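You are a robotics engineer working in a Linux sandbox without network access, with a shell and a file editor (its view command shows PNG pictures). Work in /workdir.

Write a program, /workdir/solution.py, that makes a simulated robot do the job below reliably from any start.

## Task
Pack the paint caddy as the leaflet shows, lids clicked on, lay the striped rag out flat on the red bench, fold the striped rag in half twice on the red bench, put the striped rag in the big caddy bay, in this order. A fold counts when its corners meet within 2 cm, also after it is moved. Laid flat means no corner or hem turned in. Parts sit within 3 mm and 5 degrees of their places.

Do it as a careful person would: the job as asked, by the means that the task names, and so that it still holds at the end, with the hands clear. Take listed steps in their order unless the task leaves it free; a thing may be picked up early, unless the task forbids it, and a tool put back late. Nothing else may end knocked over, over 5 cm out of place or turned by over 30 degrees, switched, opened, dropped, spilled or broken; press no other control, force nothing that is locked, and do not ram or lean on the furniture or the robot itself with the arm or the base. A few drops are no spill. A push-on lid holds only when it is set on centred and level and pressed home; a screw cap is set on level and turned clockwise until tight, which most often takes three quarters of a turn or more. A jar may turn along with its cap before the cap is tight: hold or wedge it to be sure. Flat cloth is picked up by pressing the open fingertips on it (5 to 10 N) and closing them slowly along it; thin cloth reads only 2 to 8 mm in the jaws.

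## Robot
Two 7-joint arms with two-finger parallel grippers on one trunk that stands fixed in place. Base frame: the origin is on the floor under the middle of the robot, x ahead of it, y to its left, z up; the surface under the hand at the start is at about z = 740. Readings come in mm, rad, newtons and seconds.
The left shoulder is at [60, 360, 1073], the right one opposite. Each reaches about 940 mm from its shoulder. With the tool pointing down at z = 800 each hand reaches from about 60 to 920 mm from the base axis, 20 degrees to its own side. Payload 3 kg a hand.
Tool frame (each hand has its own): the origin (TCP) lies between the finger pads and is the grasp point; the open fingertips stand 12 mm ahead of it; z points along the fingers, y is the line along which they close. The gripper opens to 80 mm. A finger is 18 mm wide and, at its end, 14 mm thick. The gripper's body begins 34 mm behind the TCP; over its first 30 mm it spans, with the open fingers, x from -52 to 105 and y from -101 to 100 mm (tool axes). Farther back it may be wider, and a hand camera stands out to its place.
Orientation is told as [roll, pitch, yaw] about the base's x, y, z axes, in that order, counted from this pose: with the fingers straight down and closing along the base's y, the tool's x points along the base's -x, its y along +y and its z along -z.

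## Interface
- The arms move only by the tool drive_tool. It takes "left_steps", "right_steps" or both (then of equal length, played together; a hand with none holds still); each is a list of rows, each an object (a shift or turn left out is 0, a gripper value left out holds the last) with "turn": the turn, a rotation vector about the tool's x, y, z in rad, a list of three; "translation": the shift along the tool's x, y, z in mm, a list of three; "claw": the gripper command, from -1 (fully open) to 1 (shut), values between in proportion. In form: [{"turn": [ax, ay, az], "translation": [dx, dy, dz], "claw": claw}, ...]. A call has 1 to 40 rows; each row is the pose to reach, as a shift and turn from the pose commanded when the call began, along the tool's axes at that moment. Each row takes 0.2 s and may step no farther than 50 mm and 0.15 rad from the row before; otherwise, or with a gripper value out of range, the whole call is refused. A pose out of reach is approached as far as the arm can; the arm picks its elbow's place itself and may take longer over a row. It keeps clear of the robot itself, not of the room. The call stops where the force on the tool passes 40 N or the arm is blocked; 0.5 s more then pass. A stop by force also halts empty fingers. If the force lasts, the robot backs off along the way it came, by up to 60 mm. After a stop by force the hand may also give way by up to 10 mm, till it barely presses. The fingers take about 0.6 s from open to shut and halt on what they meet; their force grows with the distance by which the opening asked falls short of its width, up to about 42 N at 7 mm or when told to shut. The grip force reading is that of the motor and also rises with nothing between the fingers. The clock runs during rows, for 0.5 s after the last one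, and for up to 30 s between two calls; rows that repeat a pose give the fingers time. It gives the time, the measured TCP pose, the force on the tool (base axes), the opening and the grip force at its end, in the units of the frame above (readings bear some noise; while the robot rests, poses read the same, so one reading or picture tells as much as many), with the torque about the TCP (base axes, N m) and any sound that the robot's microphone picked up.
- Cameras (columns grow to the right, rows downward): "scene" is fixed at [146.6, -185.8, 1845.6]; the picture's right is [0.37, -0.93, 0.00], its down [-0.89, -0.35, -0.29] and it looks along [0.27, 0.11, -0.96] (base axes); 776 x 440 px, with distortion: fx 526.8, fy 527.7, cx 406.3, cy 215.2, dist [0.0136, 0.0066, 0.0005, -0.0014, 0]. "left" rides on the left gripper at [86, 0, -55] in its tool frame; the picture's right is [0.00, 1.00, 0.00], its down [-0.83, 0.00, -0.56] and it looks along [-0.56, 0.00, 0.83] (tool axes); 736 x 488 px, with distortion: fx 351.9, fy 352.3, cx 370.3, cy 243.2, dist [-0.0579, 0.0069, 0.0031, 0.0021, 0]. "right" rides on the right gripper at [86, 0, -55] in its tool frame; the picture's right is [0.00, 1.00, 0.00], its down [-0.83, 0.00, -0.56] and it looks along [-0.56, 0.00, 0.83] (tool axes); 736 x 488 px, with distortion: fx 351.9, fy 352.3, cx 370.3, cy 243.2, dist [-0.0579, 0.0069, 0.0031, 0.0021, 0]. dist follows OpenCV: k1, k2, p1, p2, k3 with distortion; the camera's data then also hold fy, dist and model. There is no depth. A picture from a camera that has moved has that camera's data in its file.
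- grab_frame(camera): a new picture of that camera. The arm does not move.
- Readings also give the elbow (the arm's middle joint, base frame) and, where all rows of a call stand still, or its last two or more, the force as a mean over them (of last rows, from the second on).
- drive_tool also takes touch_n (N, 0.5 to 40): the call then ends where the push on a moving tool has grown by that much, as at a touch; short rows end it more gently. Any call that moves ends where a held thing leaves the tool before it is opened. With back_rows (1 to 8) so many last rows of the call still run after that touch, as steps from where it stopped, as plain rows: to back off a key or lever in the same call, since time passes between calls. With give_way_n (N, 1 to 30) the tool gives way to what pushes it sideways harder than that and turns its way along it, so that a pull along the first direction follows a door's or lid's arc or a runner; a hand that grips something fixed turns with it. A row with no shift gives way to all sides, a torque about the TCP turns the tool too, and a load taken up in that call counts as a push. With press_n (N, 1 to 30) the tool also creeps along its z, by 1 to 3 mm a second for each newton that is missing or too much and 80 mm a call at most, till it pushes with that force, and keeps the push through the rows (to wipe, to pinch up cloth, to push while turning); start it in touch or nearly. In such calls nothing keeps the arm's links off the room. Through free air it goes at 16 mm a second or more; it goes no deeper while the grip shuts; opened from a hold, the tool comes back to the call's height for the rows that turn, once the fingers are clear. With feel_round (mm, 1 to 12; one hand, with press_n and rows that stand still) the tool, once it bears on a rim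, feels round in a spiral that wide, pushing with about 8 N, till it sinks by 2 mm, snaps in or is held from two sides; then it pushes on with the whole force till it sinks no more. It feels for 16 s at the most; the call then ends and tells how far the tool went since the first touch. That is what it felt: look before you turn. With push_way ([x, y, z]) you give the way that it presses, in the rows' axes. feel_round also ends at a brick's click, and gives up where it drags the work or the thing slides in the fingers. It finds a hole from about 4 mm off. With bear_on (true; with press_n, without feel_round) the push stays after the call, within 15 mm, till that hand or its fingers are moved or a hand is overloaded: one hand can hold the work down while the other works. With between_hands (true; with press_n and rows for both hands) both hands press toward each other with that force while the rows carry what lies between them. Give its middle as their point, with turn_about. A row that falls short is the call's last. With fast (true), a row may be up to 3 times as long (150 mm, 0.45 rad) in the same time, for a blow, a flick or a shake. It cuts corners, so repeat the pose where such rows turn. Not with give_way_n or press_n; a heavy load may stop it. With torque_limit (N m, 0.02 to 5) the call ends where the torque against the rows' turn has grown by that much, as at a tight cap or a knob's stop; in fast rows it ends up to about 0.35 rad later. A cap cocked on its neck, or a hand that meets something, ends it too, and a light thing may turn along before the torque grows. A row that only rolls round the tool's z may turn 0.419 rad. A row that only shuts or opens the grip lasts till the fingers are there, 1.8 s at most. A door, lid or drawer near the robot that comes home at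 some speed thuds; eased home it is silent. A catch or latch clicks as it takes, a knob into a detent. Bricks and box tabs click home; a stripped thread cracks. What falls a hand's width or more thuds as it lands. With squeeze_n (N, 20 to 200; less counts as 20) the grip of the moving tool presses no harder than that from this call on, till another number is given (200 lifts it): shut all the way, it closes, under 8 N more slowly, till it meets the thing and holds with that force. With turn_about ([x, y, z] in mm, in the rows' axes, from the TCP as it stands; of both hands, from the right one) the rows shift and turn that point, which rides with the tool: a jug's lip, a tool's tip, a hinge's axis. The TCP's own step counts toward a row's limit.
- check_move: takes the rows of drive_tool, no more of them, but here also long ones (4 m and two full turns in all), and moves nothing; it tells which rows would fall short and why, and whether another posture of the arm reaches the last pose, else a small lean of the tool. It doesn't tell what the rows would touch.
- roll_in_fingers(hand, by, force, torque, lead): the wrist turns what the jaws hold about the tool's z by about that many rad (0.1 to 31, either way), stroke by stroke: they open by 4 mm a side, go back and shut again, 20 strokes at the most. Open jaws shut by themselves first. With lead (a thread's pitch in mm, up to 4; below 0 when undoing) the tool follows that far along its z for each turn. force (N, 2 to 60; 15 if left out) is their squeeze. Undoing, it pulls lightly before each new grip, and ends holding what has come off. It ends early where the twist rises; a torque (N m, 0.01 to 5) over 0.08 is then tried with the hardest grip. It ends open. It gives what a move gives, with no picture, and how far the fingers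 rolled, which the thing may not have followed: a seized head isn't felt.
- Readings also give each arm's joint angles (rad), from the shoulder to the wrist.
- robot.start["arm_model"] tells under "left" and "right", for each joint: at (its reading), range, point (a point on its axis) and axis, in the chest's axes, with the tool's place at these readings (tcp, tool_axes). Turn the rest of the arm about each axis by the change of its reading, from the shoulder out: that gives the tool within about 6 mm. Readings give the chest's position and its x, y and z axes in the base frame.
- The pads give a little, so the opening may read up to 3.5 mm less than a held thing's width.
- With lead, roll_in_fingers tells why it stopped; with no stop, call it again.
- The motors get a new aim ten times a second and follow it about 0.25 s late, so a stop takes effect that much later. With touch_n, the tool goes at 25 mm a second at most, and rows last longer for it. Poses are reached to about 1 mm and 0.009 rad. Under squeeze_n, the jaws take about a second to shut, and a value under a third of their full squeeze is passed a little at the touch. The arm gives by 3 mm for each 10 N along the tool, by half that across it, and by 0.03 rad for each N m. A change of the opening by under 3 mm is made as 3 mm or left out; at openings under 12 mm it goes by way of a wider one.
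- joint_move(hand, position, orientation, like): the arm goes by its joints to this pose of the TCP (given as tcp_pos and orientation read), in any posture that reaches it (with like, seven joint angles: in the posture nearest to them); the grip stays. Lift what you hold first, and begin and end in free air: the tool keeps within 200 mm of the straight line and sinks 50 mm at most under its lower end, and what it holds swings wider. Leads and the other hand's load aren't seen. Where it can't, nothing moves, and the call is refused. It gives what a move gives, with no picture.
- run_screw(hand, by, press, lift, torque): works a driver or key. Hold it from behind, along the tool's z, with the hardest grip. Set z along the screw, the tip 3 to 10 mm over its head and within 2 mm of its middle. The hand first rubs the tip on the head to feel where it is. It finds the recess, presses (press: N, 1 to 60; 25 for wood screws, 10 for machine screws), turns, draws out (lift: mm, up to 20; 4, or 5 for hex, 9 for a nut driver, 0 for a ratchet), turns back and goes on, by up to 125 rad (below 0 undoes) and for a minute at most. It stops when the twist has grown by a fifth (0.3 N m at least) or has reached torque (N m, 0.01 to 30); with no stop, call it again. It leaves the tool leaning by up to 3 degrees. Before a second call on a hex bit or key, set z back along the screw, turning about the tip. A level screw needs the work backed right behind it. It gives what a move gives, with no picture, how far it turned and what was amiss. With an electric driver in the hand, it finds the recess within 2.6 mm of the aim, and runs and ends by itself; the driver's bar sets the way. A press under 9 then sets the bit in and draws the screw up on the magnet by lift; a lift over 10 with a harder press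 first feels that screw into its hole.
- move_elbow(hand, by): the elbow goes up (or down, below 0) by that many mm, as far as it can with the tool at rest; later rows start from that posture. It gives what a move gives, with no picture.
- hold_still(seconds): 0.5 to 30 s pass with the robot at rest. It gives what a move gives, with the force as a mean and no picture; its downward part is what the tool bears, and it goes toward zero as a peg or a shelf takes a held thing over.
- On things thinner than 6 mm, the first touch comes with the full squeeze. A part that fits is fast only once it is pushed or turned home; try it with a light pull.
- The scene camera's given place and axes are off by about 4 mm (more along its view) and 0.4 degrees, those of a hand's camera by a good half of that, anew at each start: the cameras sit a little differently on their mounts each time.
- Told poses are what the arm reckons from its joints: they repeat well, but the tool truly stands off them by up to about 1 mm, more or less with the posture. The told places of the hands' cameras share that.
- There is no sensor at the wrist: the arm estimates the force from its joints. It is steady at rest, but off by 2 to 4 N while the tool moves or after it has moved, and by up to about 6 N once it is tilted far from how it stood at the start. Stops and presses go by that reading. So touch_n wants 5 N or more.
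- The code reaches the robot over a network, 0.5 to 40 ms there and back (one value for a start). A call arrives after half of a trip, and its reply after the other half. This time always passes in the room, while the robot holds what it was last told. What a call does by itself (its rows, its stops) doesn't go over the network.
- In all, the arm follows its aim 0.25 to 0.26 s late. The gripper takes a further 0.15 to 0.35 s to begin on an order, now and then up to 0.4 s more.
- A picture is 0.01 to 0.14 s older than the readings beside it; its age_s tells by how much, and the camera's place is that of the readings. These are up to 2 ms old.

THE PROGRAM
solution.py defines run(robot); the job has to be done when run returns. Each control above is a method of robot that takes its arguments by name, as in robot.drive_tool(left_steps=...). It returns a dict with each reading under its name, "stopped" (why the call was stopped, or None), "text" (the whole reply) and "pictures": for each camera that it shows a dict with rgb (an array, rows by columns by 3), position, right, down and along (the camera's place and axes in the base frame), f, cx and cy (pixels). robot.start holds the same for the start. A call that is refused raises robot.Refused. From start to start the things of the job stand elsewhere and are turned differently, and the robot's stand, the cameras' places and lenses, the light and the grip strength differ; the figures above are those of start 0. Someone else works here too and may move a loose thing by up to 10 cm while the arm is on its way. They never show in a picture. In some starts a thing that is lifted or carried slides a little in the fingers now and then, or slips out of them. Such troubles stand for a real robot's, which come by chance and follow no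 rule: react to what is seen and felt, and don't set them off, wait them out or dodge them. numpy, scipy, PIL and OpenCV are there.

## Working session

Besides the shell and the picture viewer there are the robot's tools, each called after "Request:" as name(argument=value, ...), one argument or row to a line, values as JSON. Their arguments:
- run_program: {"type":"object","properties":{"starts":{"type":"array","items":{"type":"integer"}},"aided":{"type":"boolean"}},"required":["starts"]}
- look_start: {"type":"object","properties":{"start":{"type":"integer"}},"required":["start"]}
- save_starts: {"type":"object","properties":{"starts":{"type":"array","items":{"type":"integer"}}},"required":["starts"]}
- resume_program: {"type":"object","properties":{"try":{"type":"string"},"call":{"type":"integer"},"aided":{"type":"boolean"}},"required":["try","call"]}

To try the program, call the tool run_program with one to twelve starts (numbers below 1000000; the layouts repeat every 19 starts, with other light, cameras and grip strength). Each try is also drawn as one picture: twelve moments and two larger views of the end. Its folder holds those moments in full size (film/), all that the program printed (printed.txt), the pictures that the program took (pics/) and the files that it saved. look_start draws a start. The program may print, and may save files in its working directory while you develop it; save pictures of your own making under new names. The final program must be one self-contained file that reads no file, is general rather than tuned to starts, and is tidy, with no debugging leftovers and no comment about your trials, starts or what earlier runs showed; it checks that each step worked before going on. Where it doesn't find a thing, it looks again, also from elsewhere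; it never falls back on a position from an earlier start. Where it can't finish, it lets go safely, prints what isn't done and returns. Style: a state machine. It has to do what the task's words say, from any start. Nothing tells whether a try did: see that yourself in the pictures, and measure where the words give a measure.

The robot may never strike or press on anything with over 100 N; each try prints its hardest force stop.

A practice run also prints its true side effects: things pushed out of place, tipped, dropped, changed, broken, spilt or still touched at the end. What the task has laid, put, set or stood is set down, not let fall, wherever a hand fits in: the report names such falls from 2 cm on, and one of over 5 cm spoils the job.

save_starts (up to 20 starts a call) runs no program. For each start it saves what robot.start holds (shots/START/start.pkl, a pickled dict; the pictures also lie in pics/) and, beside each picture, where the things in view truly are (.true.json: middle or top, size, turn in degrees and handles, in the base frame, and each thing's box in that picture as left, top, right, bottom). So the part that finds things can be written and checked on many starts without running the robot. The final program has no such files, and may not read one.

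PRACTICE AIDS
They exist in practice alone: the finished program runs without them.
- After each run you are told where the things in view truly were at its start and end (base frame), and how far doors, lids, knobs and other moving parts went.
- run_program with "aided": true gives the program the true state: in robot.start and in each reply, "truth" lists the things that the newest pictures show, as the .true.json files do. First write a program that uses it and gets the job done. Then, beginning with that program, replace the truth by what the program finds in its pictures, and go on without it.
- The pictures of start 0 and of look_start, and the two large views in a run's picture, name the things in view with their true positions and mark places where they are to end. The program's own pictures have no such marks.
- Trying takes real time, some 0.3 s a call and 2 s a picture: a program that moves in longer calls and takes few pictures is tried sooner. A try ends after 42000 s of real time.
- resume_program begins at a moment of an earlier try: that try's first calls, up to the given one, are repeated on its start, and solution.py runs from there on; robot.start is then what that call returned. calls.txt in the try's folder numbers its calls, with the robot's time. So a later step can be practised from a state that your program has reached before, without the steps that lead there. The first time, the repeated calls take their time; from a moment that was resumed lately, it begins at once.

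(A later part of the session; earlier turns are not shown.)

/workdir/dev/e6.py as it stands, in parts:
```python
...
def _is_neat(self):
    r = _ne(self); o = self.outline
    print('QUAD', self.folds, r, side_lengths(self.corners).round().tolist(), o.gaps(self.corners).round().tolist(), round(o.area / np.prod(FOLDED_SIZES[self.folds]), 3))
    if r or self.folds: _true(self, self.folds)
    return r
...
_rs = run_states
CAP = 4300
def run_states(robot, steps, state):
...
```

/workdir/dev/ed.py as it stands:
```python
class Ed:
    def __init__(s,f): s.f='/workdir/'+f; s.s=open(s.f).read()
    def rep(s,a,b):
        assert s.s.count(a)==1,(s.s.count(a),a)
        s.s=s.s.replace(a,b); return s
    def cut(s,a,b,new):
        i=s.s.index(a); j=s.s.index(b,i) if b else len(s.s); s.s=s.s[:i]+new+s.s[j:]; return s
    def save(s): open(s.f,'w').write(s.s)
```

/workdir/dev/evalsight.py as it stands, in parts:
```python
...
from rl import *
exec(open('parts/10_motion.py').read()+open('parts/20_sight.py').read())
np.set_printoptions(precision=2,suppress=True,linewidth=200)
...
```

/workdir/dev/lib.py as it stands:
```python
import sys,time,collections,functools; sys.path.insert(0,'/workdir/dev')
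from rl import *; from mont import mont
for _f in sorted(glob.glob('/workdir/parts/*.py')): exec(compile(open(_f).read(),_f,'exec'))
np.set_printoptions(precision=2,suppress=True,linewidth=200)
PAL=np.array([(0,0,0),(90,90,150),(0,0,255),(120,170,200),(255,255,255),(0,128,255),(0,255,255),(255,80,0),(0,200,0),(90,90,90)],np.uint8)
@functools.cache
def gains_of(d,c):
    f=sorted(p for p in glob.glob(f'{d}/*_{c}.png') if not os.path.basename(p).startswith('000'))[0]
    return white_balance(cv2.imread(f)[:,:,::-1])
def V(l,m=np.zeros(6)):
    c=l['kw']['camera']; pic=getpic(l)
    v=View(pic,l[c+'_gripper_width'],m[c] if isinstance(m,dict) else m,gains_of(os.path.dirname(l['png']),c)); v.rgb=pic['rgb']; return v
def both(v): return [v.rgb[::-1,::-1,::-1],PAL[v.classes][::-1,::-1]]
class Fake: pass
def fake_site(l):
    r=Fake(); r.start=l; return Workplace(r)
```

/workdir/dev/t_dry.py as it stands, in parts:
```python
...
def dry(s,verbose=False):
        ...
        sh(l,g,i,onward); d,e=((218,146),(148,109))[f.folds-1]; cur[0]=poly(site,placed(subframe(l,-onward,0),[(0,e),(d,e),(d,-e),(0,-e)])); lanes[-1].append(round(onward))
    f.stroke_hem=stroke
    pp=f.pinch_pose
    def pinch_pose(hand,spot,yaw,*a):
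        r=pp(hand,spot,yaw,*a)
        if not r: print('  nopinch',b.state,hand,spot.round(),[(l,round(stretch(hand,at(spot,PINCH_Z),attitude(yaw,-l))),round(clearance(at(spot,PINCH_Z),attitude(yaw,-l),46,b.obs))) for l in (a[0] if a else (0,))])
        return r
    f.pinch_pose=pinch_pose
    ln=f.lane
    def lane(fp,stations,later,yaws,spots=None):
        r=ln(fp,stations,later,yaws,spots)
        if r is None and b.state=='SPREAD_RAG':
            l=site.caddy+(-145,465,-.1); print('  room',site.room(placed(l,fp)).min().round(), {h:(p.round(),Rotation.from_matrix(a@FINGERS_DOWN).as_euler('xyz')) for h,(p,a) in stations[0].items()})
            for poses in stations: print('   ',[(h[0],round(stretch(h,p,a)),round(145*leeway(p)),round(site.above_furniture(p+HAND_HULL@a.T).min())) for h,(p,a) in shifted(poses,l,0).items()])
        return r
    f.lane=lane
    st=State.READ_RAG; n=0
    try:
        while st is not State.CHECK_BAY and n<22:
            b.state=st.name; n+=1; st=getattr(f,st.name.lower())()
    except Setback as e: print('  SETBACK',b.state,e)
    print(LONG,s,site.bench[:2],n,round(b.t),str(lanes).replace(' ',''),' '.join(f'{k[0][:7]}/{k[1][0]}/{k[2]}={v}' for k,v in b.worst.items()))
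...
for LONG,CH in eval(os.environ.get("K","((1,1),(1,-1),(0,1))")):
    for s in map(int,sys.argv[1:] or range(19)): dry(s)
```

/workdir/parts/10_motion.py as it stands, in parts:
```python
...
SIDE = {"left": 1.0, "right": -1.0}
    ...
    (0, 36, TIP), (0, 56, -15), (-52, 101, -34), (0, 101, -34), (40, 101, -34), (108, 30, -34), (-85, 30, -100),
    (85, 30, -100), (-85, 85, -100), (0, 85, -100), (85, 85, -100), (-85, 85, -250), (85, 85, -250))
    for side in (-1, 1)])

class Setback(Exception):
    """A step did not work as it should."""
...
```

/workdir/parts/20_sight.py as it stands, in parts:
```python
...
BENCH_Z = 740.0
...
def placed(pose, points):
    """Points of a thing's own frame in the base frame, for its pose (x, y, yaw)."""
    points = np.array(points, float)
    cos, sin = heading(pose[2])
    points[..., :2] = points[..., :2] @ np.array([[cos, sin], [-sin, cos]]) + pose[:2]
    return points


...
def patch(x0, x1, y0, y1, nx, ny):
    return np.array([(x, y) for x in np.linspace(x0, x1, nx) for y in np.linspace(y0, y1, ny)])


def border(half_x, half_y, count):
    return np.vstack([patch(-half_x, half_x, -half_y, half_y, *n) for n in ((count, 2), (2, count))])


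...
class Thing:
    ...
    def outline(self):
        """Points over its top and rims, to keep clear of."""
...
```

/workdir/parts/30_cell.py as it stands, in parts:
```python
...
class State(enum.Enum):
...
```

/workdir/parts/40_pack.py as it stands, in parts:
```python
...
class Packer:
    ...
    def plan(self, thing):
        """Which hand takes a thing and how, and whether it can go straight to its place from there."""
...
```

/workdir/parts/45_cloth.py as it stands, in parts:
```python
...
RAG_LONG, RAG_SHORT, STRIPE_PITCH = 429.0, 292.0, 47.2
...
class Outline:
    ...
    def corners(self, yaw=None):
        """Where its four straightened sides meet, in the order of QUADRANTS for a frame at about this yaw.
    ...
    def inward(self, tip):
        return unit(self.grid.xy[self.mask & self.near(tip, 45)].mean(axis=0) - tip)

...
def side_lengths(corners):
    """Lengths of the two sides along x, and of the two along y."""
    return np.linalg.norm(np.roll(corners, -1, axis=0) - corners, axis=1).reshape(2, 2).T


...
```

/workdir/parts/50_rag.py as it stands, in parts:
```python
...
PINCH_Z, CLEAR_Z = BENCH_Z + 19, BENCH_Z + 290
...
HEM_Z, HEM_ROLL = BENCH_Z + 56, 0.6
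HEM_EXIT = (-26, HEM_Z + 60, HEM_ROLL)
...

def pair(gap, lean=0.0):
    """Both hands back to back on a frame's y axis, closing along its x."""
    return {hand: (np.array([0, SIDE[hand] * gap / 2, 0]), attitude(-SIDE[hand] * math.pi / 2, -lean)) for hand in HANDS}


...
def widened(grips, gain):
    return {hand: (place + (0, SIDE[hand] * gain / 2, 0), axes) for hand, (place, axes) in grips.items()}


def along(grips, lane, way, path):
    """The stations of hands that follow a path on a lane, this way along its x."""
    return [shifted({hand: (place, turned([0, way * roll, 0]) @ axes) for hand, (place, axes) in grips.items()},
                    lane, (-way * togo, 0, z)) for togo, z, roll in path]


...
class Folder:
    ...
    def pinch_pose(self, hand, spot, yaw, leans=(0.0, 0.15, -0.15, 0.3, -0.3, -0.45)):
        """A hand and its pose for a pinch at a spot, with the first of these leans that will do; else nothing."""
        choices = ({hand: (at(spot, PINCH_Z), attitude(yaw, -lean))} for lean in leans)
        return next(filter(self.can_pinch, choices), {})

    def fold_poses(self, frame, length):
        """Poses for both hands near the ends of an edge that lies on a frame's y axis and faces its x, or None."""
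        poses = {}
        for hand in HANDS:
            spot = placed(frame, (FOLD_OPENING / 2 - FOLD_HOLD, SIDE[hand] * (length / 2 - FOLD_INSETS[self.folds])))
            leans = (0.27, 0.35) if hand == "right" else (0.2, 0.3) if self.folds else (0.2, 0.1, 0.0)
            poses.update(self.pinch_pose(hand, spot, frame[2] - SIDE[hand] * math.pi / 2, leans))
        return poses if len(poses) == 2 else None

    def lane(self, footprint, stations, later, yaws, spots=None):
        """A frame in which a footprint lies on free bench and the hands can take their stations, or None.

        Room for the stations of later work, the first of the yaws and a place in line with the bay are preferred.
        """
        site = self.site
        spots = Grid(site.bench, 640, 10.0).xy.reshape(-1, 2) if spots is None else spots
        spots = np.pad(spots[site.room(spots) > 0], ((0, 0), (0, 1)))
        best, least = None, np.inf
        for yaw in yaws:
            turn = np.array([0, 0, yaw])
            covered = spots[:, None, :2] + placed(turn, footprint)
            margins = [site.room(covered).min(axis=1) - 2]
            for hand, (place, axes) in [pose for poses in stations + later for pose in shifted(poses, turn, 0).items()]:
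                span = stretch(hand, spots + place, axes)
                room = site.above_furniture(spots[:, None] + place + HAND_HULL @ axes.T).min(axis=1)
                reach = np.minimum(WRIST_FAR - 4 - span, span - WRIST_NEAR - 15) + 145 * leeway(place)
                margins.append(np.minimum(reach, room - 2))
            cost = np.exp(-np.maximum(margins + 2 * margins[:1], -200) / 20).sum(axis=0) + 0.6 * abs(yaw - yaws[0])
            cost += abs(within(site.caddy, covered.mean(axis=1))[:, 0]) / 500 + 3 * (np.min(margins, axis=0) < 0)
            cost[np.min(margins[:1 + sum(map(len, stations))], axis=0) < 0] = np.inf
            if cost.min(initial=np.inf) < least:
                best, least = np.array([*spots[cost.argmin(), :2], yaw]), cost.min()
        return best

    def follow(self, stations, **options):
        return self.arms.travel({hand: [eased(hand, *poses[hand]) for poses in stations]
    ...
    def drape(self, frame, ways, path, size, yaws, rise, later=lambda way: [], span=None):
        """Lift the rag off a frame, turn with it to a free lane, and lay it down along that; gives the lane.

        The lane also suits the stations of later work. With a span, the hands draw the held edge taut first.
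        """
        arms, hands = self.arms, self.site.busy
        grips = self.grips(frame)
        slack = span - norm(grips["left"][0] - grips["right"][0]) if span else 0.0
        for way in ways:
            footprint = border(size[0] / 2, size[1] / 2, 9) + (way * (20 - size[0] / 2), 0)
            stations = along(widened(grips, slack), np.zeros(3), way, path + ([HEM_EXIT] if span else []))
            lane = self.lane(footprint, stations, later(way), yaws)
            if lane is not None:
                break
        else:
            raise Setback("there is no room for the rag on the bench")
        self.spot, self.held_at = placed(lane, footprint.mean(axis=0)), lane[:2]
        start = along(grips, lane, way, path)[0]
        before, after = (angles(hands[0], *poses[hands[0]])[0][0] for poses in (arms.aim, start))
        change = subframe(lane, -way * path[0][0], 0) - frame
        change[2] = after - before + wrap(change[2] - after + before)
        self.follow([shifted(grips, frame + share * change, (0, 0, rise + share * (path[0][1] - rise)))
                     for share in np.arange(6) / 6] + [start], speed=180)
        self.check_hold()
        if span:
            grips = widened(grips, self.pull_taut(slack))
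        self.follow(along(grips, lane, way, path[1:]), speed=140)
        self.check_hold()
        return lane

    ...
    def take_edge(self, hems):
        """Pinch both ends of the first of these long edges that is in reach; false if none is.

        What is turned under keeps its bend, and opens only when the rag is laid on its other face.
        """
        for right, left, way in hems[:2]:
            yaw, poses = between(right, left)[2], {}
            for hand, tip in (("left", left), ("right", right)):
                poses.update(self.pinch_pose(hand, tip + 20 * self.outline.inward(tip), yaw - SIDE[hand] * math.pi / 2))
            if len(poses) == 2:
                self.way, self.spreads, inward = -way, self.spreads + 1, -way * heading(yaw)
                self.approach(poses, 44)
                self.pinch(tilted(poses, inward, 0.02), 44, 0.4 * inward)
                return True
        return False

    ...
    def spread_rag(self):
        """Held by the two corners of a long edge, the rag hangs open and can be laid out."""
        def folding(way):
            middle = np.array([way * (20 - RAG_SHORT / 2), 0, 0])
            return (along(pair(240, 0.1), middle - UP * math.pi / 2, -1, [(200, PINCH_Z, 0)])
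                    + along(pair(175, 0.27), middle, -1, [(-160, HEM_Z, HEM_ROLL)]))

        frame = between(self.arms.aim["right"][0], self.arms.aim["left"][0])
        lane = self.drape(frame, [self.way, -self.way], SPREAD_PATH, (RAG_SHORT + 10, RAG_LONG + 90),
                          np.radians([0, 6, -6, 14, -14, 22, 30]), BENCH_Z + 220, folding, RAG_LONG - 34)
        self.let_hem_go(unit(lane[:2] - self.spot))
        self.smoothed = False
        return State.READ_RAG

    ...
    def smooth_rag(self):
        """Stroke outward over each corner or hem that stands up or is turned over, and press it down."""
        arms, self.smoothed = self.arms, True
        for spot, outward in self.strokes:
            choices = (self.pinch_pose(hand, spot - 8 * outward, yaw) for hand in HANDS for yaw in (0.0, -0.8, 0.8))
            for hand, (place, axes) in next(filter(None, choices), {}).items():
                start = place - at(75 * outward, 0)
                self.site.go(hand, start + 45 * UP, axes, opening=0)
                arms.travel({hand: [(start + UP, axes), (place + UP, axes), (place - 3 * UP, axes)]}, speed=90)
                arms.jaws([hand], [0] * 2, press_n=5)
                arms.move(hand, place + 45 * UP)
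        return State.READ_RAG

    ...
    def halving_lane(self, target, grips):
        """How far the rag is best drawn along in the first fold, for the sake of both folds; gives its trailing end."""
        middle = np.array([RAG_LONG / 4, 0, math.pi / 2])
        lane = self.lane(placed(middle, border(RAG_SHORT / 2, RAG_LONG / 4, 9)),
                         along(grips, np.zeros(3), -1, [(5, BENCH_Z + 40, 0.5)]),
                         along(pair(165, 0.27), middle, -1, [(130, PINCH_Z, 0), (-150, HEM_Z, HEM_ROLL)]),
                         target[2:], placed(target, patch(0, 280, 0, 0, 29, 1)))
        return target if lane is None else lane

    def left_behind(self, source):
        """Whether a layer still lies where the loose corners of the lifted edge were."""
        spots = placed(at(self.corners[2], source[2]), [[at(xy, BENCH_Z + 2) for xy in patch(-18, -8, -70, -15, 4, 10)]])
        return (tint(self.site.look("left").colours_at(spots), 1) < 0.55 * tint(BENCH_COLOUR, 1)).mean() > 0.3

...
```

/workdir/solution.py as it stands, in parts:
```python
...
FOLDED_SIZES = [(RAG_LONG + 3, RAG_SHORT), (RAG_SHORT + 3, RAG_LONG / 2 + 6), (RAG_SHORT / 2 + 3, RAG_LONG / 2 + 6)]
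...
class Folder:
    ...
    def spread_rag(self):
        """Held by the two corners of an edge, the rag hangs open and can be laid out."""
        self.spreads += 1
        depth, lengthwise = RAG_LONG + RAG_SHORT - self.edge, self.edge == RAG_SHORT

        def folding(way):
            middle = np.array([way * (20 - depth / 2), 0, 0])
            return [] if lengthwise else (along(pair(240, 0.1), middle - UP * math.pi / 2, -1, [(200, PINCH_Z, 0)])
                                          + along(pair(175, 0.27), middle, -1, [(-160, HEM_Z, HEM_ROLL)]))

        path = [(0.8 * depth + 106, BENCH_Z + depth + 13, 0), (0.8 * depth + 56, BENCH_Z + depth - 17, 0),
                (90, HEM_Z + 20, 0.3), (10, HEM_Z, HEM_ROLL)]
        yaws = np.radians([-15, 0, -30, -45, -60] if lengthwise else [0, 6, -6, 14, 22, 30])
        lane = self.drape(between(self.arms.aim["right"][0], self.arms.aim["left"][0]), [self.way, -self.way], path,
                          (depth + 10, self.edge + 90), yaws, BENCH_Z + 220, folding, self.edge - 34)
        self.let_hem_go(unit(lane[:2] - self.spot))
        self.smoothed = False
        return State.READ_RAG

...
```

```bash
cd /workdir/dev; grep -n FOLDED_SIZES ../parts/*.py; python3 - <<'E'
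from ed import Ed
Ed('dev/t_dry.py').cut("    ln=f.lane\n","    st=State.READ_RAG","").rep("            b.state=st.name; n+=1;","            if verbose: print(st.name,None if f.corners is None else f.corners.round().tolist())\n            b.state=st.name; n+=1;").rep(": dry(s)",": dry(s,'V' in os.environ)").save()
Ed('dev/e6.py').rep("round(o.area / np.prod(FOLDED_SIZES[self.folds]), 3)","round(o.area / side_lengths(self.corners).mean(axis=1).prod(), 3)").save()
E
time (V=1 SP=2 K="((1,1),)" python3 t_dry.py 6 13 2>&1 | cut -c1-400 | head -70)
```

```text
READ_RAG None
HANG_RAG [[500.0, 116.0], [775.0, 94.0], [792.0, 238.0], [487.0, 238.0]]
SPAN_RAG [[500.0, 116.0], [775.0, 94.0], [792.0, 238.0], [487.0, 238.0]]
READ_RAG [[500.0, 116.0], [775.0, 94.0], [792.0, 238.0], [487.0, 238.0]]
SPREAD_RAG [[424.0, 476.0], [424.0, 174.0], [641.0, 109.0], [641.0, 541.0]]
READ_RAG [[424.0, 476.0], [424.0, 174.0], [641.0, 109.0], [641.0, 541.0]]
SPREAD_RAG [[455.0, 580.0], [351.0, 162.0], [636.0, 92.0], [741.0, 510.0]]
READ_RAG [[455.0, 580.0], [351.0, 162.0], [636.0, 92.0], [741.0, 510.0]]
FOLD_ONCE [[455.0, 580.0], [351.0, 162.0], [636.0, 92.0], [741.0, 510.0]]
READ_RAG [[455.0, 580.0], [351.0, 162.0], [636.0, 92.0], [741.0, 510.0]]
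FOLD_TWICE [[403.0, 368.0], [689.0, 298.0], [741.0, 512.0], [455.0, 580.0]]
  nopinch FOLD_TWICE right [682. 325.] [(0.27, 803, 163), (0.35, 793, 149)]
HANG_RAG [[403.0, 368.0], [689.0, 298.0], [741.0, 512.0], [455.0, 580.0]]
SPAN_RAG [[403.0, 368.0], [689.0, 298.0], [741.0, 512.0], [455.0, 580.0]]
READ_RAG [[403.0, 368.0], [689.0, 298.0], [741.0, 512.0], [455.0, 580.0]]
SPREAD_RAG [[424.0, 476.0], [424.0, 174.0], [641.0, 109.0], [641.0, 541.0]]
READ_RAG [[424.0, 476.0], [424.0, 174.0], [641.0, 109.0], [641.0, 541.0]]
SPREAD_RAG [[455.0, 580.0], [351.0, 162.0], [636.0, 92.0], [741.0, 510.0]]
READ_RAG [[455.0, 580.0], [351.0, 162.0], [636.0, 92.0], [741.0, 510.0]]
FOLD_ONCE [[455.0, 580.0], [351.0, 162.0], [636.0, 92.0], [741.0, 510.0]]
READ_RAG [[455.0, 580.0], [351.0, 162.0], [636.0, 92.0], [741.0, 510.0]]
FOLD_TWICE [[403.0, 368.0], [689.0, 298.0], [741.0, 512.0], [455.0, 580.0]]
  nopinch FOLD_TWICE right [682. 325.] [(0.27, 803, 163), (0.35, 793, 149)]
HANG_RAG [[403.0, 368.0], [689.0, 298.0], [741.0, 512.0], [455.0, 580.0]]
1 6 [670.  75.] 22 312 [[155,505,-14,1],[155,505,-14,1,0],[155,505,-14,1],[155,505,-14,1,0]] FOLD_ON/r/far=265 FOLD_ON/l/twist=33
READ_RAG None
HANG_RAG [[530.0, 112.0], [805.0, 90.0], [822.0, 234.0], [517.0, 234.0]]
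SPAN_RAG [[530.0, 112.0], [805.0, 90.0], [822.0, 234.0], [517.0, 234.0]]
READ_RAG [[530.0, 112.0], [805.0, 90.0], [822.0, 234.0], [517.0, 234.0]]
SPREAD_RAG [[409.0, 471.0], [409.0, 39.0], [626.0, 104.0], [625.0, 406.0]]
READ_RAG [[409.0, 471.0], [409.0, 39.0], [626.0, 104.0], [625.0, 406.0]]
SPREAD_RAG [[523.0, 538.0], [419.0, 120.0], [704.0, 50.0], [809.0, 468.0]]
READ_RAG [[523.0, 538.0], [419.0, 120.0], [704.0, 50.0], [809.0, 468.0]]
FOLD_ONCE [[523.0, 538.0], [419.0, 120.0], [704.0, 50.0], [809.0, 468.0]]
READ_RAG [[523.0, 538.0], [419.0, 120.0], [704.0, 50.0], [809.0, 468.0]]
FOLD_TWICE [[471.0, 326.0], [757.0, 256.0], [809.0, 470.0], [523.0, 538.0]]
  nopinch FOLD_TWICE right [750. 283.] [(0.27, 823, 144), (0.35, 813, 132)]
HANG_RAG [[471.0, 326.0], [757.0, 256.0], [809.0, 470.0], [523.0, 538.0]]
SPAN_RAG [[471.0, 326.0], [757.0, 256.0], [809.0, 470.0], [523.0, 538.0]]
READ_RAG [[471.0, 326.0], [757.0, 256.0], [809.0, 470.0], [523.0, 538.0]]
SPREAD_RAG [[409.0, 471.0], [409.0, 39.0], [626.0, 104.0], [625.0, 406.0]]
READ_RAG [[409.0, 471.0], [409.0, 39.0], [626.0, 104.0], [625.0, 406.0]]
SPREAD_RAG [[523.0, 538.0], [419.0, 120.0], [704.0, 50.0], [809.0, 468.0]]
READ_RAG [[523.0, 538.0], [419.0, 120.0], [704.0, 50.0], [809.0, 468.0]]
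FOLD_ONCE [[523.0, 538.0], [419.0, 120.0], [704.0, 50.0], [809.0, 468.0]]
READ_RAG [[523.0, 538.0], [419.0, 120.0], [704.0, 50.0], [809.0, 468.0]]
FOLD_TWICE [[471.0, 326.0], [757.0, 256.0], [809.0, 470.0], [523.0, 538.0]]
  nopinch FOLD_TWICE right [750. 283.] [(0.27, 823, 144), (0.35, 813, 132)]
HANG_RAG [[471.0, 326.0], [757.0, 256.0], [809.0, 470.0], [523.0, 538.0]]
1 13 [720.  75.] 22 307 [[-75,525,-14,-1],[-75,525,-14,-1,0],[-75,525,-14,-1],[-75,525,-14,-1,0]] FOLD_ON/r/far=253 FOLD_ON/l/twist=25
real	0m36.095s
user	0m34.724s
sys	0m1.479s
```

```bash
cd /workdir/dev; python3 - <<'E'
from ed import Ed
e=Ed('parts/50_rag.py')
e.rep('''"""A frame in which a footprint lies on free bench and the hands can take their stations, or None.
''','''"""The cost of the best frame, if any, where a footprint lies free and the hands reach; and that frame.
''')
e.rep("        return best\n\n    def follow","        return least, best\n\n    def follow")
e.cut("        for way in ways:\n            footprint","        self.spot, self.held_at =",'''        plans = []
        for rank, way in enumerate(ways):
            footprint = border(size[0] / 2, size[1] / 2, 9) + (way * (20 - size[0] / 2), 0)
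            stations = along(widened(grips, slack), np.zeros(3), way, path + ([HEM_EXIT] if span else []))
            cost, lane = self.lane(footprint, stations, later(way), yaws)
            plans.append((cost + 12 * rank, way, lane, footprint))
        _, way, lane, footprint = min(plans, key=lambda plan: plan[0])
        if lane is None:
            raise Setback("there is no room for the rag on the bench")
''')
e.rep("target[2:], placed(target, patch(0, 280, 0, 0, 29, 1)))","target[2:], placed(target, patch(0, 380, 0, 0, 39, 1)))[1]")
e.save()
Ed('dev/t_dry.py').rep("(a[0] if a else (0,))","(a[0] if a else (0,.15,-.15,.3,-.3))").save()
E
time (SP=2 K="((1,1),(0,-1))" python3 t_dry.py 6 8 13 15 2>&1 | cut -c1-300 | uniq | awk '!s[$0]++' | head -40)
```

```text
1 6 [670.  75.] 16 216 [[155,505,-14,1],[155,505,-14,1,79,0]] 
1 8 [770.  75.] 16 216 [[-125,475,-6,-1],[-125,485,-6,-1,81,0]] 
  nopinch FOLD_TWICE right [750. 283.] [(0.27, 823, 144), (0.35, 813, 132)]
1 13 [720.  75.] 22 307 [[-75,525,-14,-1],[-75,525,-14,-1,0],[-75,525,-14,-1],[-75,525,-14,-1,0]] FOLD_ON/r/far=253 FOLD_ON/l/twist=25
1 15 [770.  75.] 16 212 [[-135,475,-6,-1],[-135,475,-6,-1,81,0]] 
0 6 [670.  75.] 16 214 [[-65,575,-14,-1],[-65,575,-14,-1,80,0]] 
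  nopinch READ_RAG right [659. 143.] [(0, 702, 52), (0.15, 699, 51), (-0.15, 707, 69), (0.3, 698, 46), (-0.3, 713, 90)]
0 8 [770.  75.] 22 304 [] 
0 13 [720.  75.] 22 313 [[-75,525,-14,-1],[-75,525,-14,-1,0],[-75,525,-14,-1],[-75,525,-14,-1,0]] FOLD_ON/r/far=253 FOLD_ON/l/twist=25
0 15 [770.  75.] 16 216 [[-125,475,-6,-1],[-125,485,-6,-1,81,0]] 
real	2m50.554s
user	2m38.450s
sys	0m12.187s
```

```bash
cd /workdir/dev; python3 - <<'E'
from ed import Ed
e=Ed('parts/50_rag.py')
e.rep("[0, 6, -6, 14, -14, 22, 30]","[0, 6, -6, 14, 22, 30]")
e.cut("        lane = self.lane(placed(middle, border(RAG_SHORT / 2","    def left_behind",'''        stations = (along(grips, np.zeros(3), -1, 3 * [(5, BENCH_Z + 40, 0.5)])
                    + along(pair(165, 0.27), middle, -1, [(130, PINCH_Z, 0), (-150, HEM_Z, HEM_ROLL)]))
        _, lane = self.lane(placed(middle, border(RAG_SHORT / 2, RAG_LONG / 4, 9)), [], stations, target[2:],
                            placed(target, patch(0, 380, 0, 0, 39, 1)))
        return target if lane is None else lane

''')
e.rep('''                poses.update(self.pinch_pose(hand, tip + 20 * self.outline.inward(tip), yaw - SIDE[hand] * math.pi / 2))
''','''                spot, square = tip + 20 * self.outline.inward(tip), yaw - SIDE[hand] * math.pi / 2
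                poses.update(first_of(self.pinch_pose(hand, spot, square + spin) for spin in (0.0, -0.3, 0.3, -0.6)))
''')
e.rep("next(filter(None, choices), {}).items()","first_of(choices).items()")
e.rep("return next(filter(self.can_pinch, choices), {})","return first_of(filter(self.can_pinch, choices))")
e.rep('''def pair(gap, lean=0.0):''','''def first_of(choices):
    return next(filter(None, choices), {})


def pair(gap, lean=0.0):''')
e.save()
E
sed -i 's/^CAP = 4300/CAP = 5200/' e6.py
(SP=2 K="((0,-1),)" timeout 500 python3 t_dry.py 2 6 8 13 2>&1 | cut -c1-300 | awk '!s[$0]++' | head -40) & (SP=1 K="((1,-1),)" timeout 500 python3 t_dry.py 0 6 13 15 2>&1 | cut -c1-300 | awk '!s[$0]++' | head -40); wait; cat spy.py tail.py
```

```text
  nopinch FOLD_TWICE right [700.  20.] [(0.27, 639, -5), (0.35, 633, -10)]
1 0 [570. -75.] 22 305 [[45,595,-6,-1,0],[45,595,-6,-1,0],[45,595,-6,-1]] 
1 6 [670.  75.] 14 185 [[-85,535,-6,-1,68,0]] FOLD_TW/l/near=8
1 13 [720.  75.] 14 188 [[-105,495,-6,-1,71,0]] 
1 15 [770.  75.] 14 188 [[-125,475,-6,-1,81,0]] FOLD_TW/r/far=1
  nopinch FOLD_TWICE right [662.  34.] [(0.27, 613, -7), (0.35, 606, -13)]
0 2 [620.  25.] 22 310 [[-35,575,-6,-1],[-35,575,-6,-1,3],[-35,575,-6,-1],[-35,575,-6,-1,3]] 
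0 6 [670.  75.] 16 213 [[-85,535,-6,-1],[-85,535,-6,-1,68,0]] FOLD_TW/l/near=8
  nopinch READ_RAG right [659. 143.] [(0, 702, 52), (0.15, 699, 51), (-0.15, 707, 69), (0.3, 698, 46), (-0.3, 713, 90)]
0 8 [770.  75.] 16 212 [[-125,485,-6,-1],[-125,485,-6,-1,81,0]] 
0 13 [720.  75.] 16 215 [[-105,495,-6,-1],[-105,495,-6,-1,71,0]] 

import pickle as _pk, time as _tm
class Spy:
    def __init__(s, robot):
        s._r = robot; s.start = robot.start; s.Refused = robot.Refused; s.n = 0; s.log = []; s.truth = {}; s.t0=_tm.time()
        s._note(robot.start)
    def _note(s, r):
        for t in r.get('truth') or []: s.truth[t['name']] = t
    def __getattr__(s, name):
        def call(**kw):
            t = _tm.time()
            try: r = getattr(s._r, name)(**kw)
            except s.Refused as e:
                print('  REFUSED', name, e); raise
            s.n += 1; s._note(r)
            d = {k: v for k, v in r.items() if k != 'pictures'}
            d['call'] = name; d['kw'] = kw; d['n'] = s.n
            d['cams'] = {c: {k: v for k, v in p.items() if k != 'rgb'} for c, p in (r.get('pictures') or {}).items()}
            with open('log.pkl', 'ab') as f: _pk.dump(d, f)
            if name in ('drive_tool', 'joint_move', 'hold_still', 'move_elbow'):
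                hs = [h for h in ('left', 'right') if h + '_steps' in kw or kw.get('hand') == h] or ['left', 'right']
                known = ('time', 'left_', 'right_', 'chest', 'left joints', 'right joints')
                extra = [l for l in r['text'].split('\n') if not l.startswith(known)]
                o = {k: v for k, v in kw.items() if not k.endswith('_steps')}
                print(f"  #{s.n} t={r['time']} r={_tm.time()-t:.1f}", *[f"{h[0].upper()}{len(kw.get(h+'_steps',[]))} {r[h+'_tcp_pos']} o{r[h+'_orientation']} F{r[h+'_contact_force']} w{r[h+'_gripper_width']}" for h in hs], o or '', extra or '')
            elif name == 'grab_frame': print(f"  #{s.n} pic {kw['camera']}")
            else: print(f"  #{s.n} {name} {r['text'][:200]}")
            return r
        return call

_run = run
def run(robot):
    spy = Spy(robot)
    try: _run(spy)
    except Exception:
        import traceback; print('CRASH', ' | '.join(l.strip()[:110] for l in traceback.format_exc().splitlines() if l.strip(' ~^'))[-700:])
    print('real', round(_tm.time() - spy.t0)); print(' ' * 3000)
```

```bash
cd /workdir/dev; python3 - <<'E'
from ed import Ed
e=Ed('parts/50_rag.py')
e.rep("3 * [(5, BENCH_Z + 40, 0.5)]","[(5, BENCH_Z + 40, 0.5)]")
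e.rep("+ 3 * (np.min(margins, axis=0) < 0)","+ 3 * np.less(margins, 0).sum(axis=0)")
e.save()
E
(SP=1 K="((0,-1),)" timeout 550 python3 t_dry.py 2 1 3 4 5 7 9 10 2>&1 | cut -c1-300 | awk '!s[$0]++' | head -40) & (SP=1 K="((1,-1),)" timeout 550 python3 t_dry.py 0 11 12 14 16 17 18 2>&1 | cut -c1-300 | awk '!s[$0]++' | head -40); wait
```

```text
1 0 [570. -75.] 14 183 [[45,595,-6,-1,0,0]] 
1 11 [620. -75.] 14 185 [[205,585,-6,1,0,0]] SPREAD_/r/hit=3
1 12 [ 670. -125.] 14 183 [[-55,595,-6,-1,0,0]] 
1 14 [670. -75.] 14 183 [[-55,565,-6,-1,0,0]] 
1 16 [ 720. -125.] 14 182 [[-105,595,-6,-1,0,0]] 
1 17 [720. -25.] 14 185 [[125,495,-6,1,0,0]] 
  nopinch FOLD_TWICE right [673.  20.] [(0.27, 615, -6), (0.35, 608, -11)]
1 18 [620. -25.] 22 305 [[-25,605,-6,-1,0],[-25,605,-6,-1,0],[-25,605,-6,-1]] 
  nopinch FOLD_TWICE right [663.  40.] [(0.27, 616, -2), (0.35, 609, -9)]
0 2 [620.  25.] 22 303 [[-35,575,-6,-1,0],[-35,575,-6,-1,0],[-35,575,-6,-1]] 
0 1 [620. -25.] 14 185 [[205,525,-6,1,0,0]] FOLD_TW/l/near=5
0 3 [670. -75.] 14 185 [[165,545,-6,1,0,0]] 
0 4 [720. -75.] 14 183 [[-95,585,-6,-1,0,0]] 
0 5 [720. -25.] 14 184 [[115,455,0,1,0,0]] 
0 7 [720.  25.] 14 184 [[125,445,-6,1,0,0]] 
0 9 [670. -75.] 14 185 [[165,505,-6,1,0,0]] 
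  nopinch FOLD_TWICE right [696.   0.] [(0.27, 626, -5), (0.35, 621, -20)]
0 10 [620. -25.] 22 303 [[-5,555,-6,-1,0],[-5,555,-6,-1,0],[-5,555,-6,-1]] FOLD_ON/l/hit=11
```

```bash
cd /workdir/dev; python3 - <<'E'
from ed import Ed
Ed('parts/50_rag.py').rep("leans = (0.27, 0.35) if","leans = (0.27, 0.35, 0.15, 0.05) if").save()
Ed('parts/10_motion.py').rep("(85, 85, -100), (-85, 85, -250), (85, 85, -250))\n    for side","(85, 85, -100), (-85, 85, -150), (85, 85, -150), (-85, 85, -200),\n    (85, 85, -200), (-85, 85, -250), (85, 85, -250)) for side").save()
E
(SP=1 K="((0,-1),)" timeout 550 python3 t_dry.py 2 10 13 2>&1 | cut -c1-300 | awk '!s[$0]++' | head -40) & (SP=2 K="((1,-1),)" timeout 550 python3 t_dry.py 18 10 2>&1 | cut -c1-300 | awk '!s[$0]++' | head -40); wait; ./build.sh dev/e6.py dev/x7.py
```

```text
0 2 [620.  25.] 14 183 [[-35,575,-6,-1,0,0]] FOLD_TW/l/near=2
0 10 [620. -25.] 14 182 [[-5,555,-6,-1,0,0]] FOLD_ON/l/hit=3 FOLD_TW/r/hit=0
0 13 [720.  75.] 14 187 [[-105,495,-6,-1,61,0]] 
1 18 [620. -25.] 16 211 [[-25,605,-6,-1],[-25,605,-6,-1,0,0]] FOLD_TW/r/hit=1
1 10 [620. -25.] 16 210 [[-5,555,-6,-1],[-5,555,-6,-1,0,0]] FOLD_ON/l/hit=3 FOLD_TW/r/hit=0
2543 solution.py
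```

```bash
cd /workdir; python3 -m pyflakes solution.py 2>/dev/null | head
```

```text
(no output)
```

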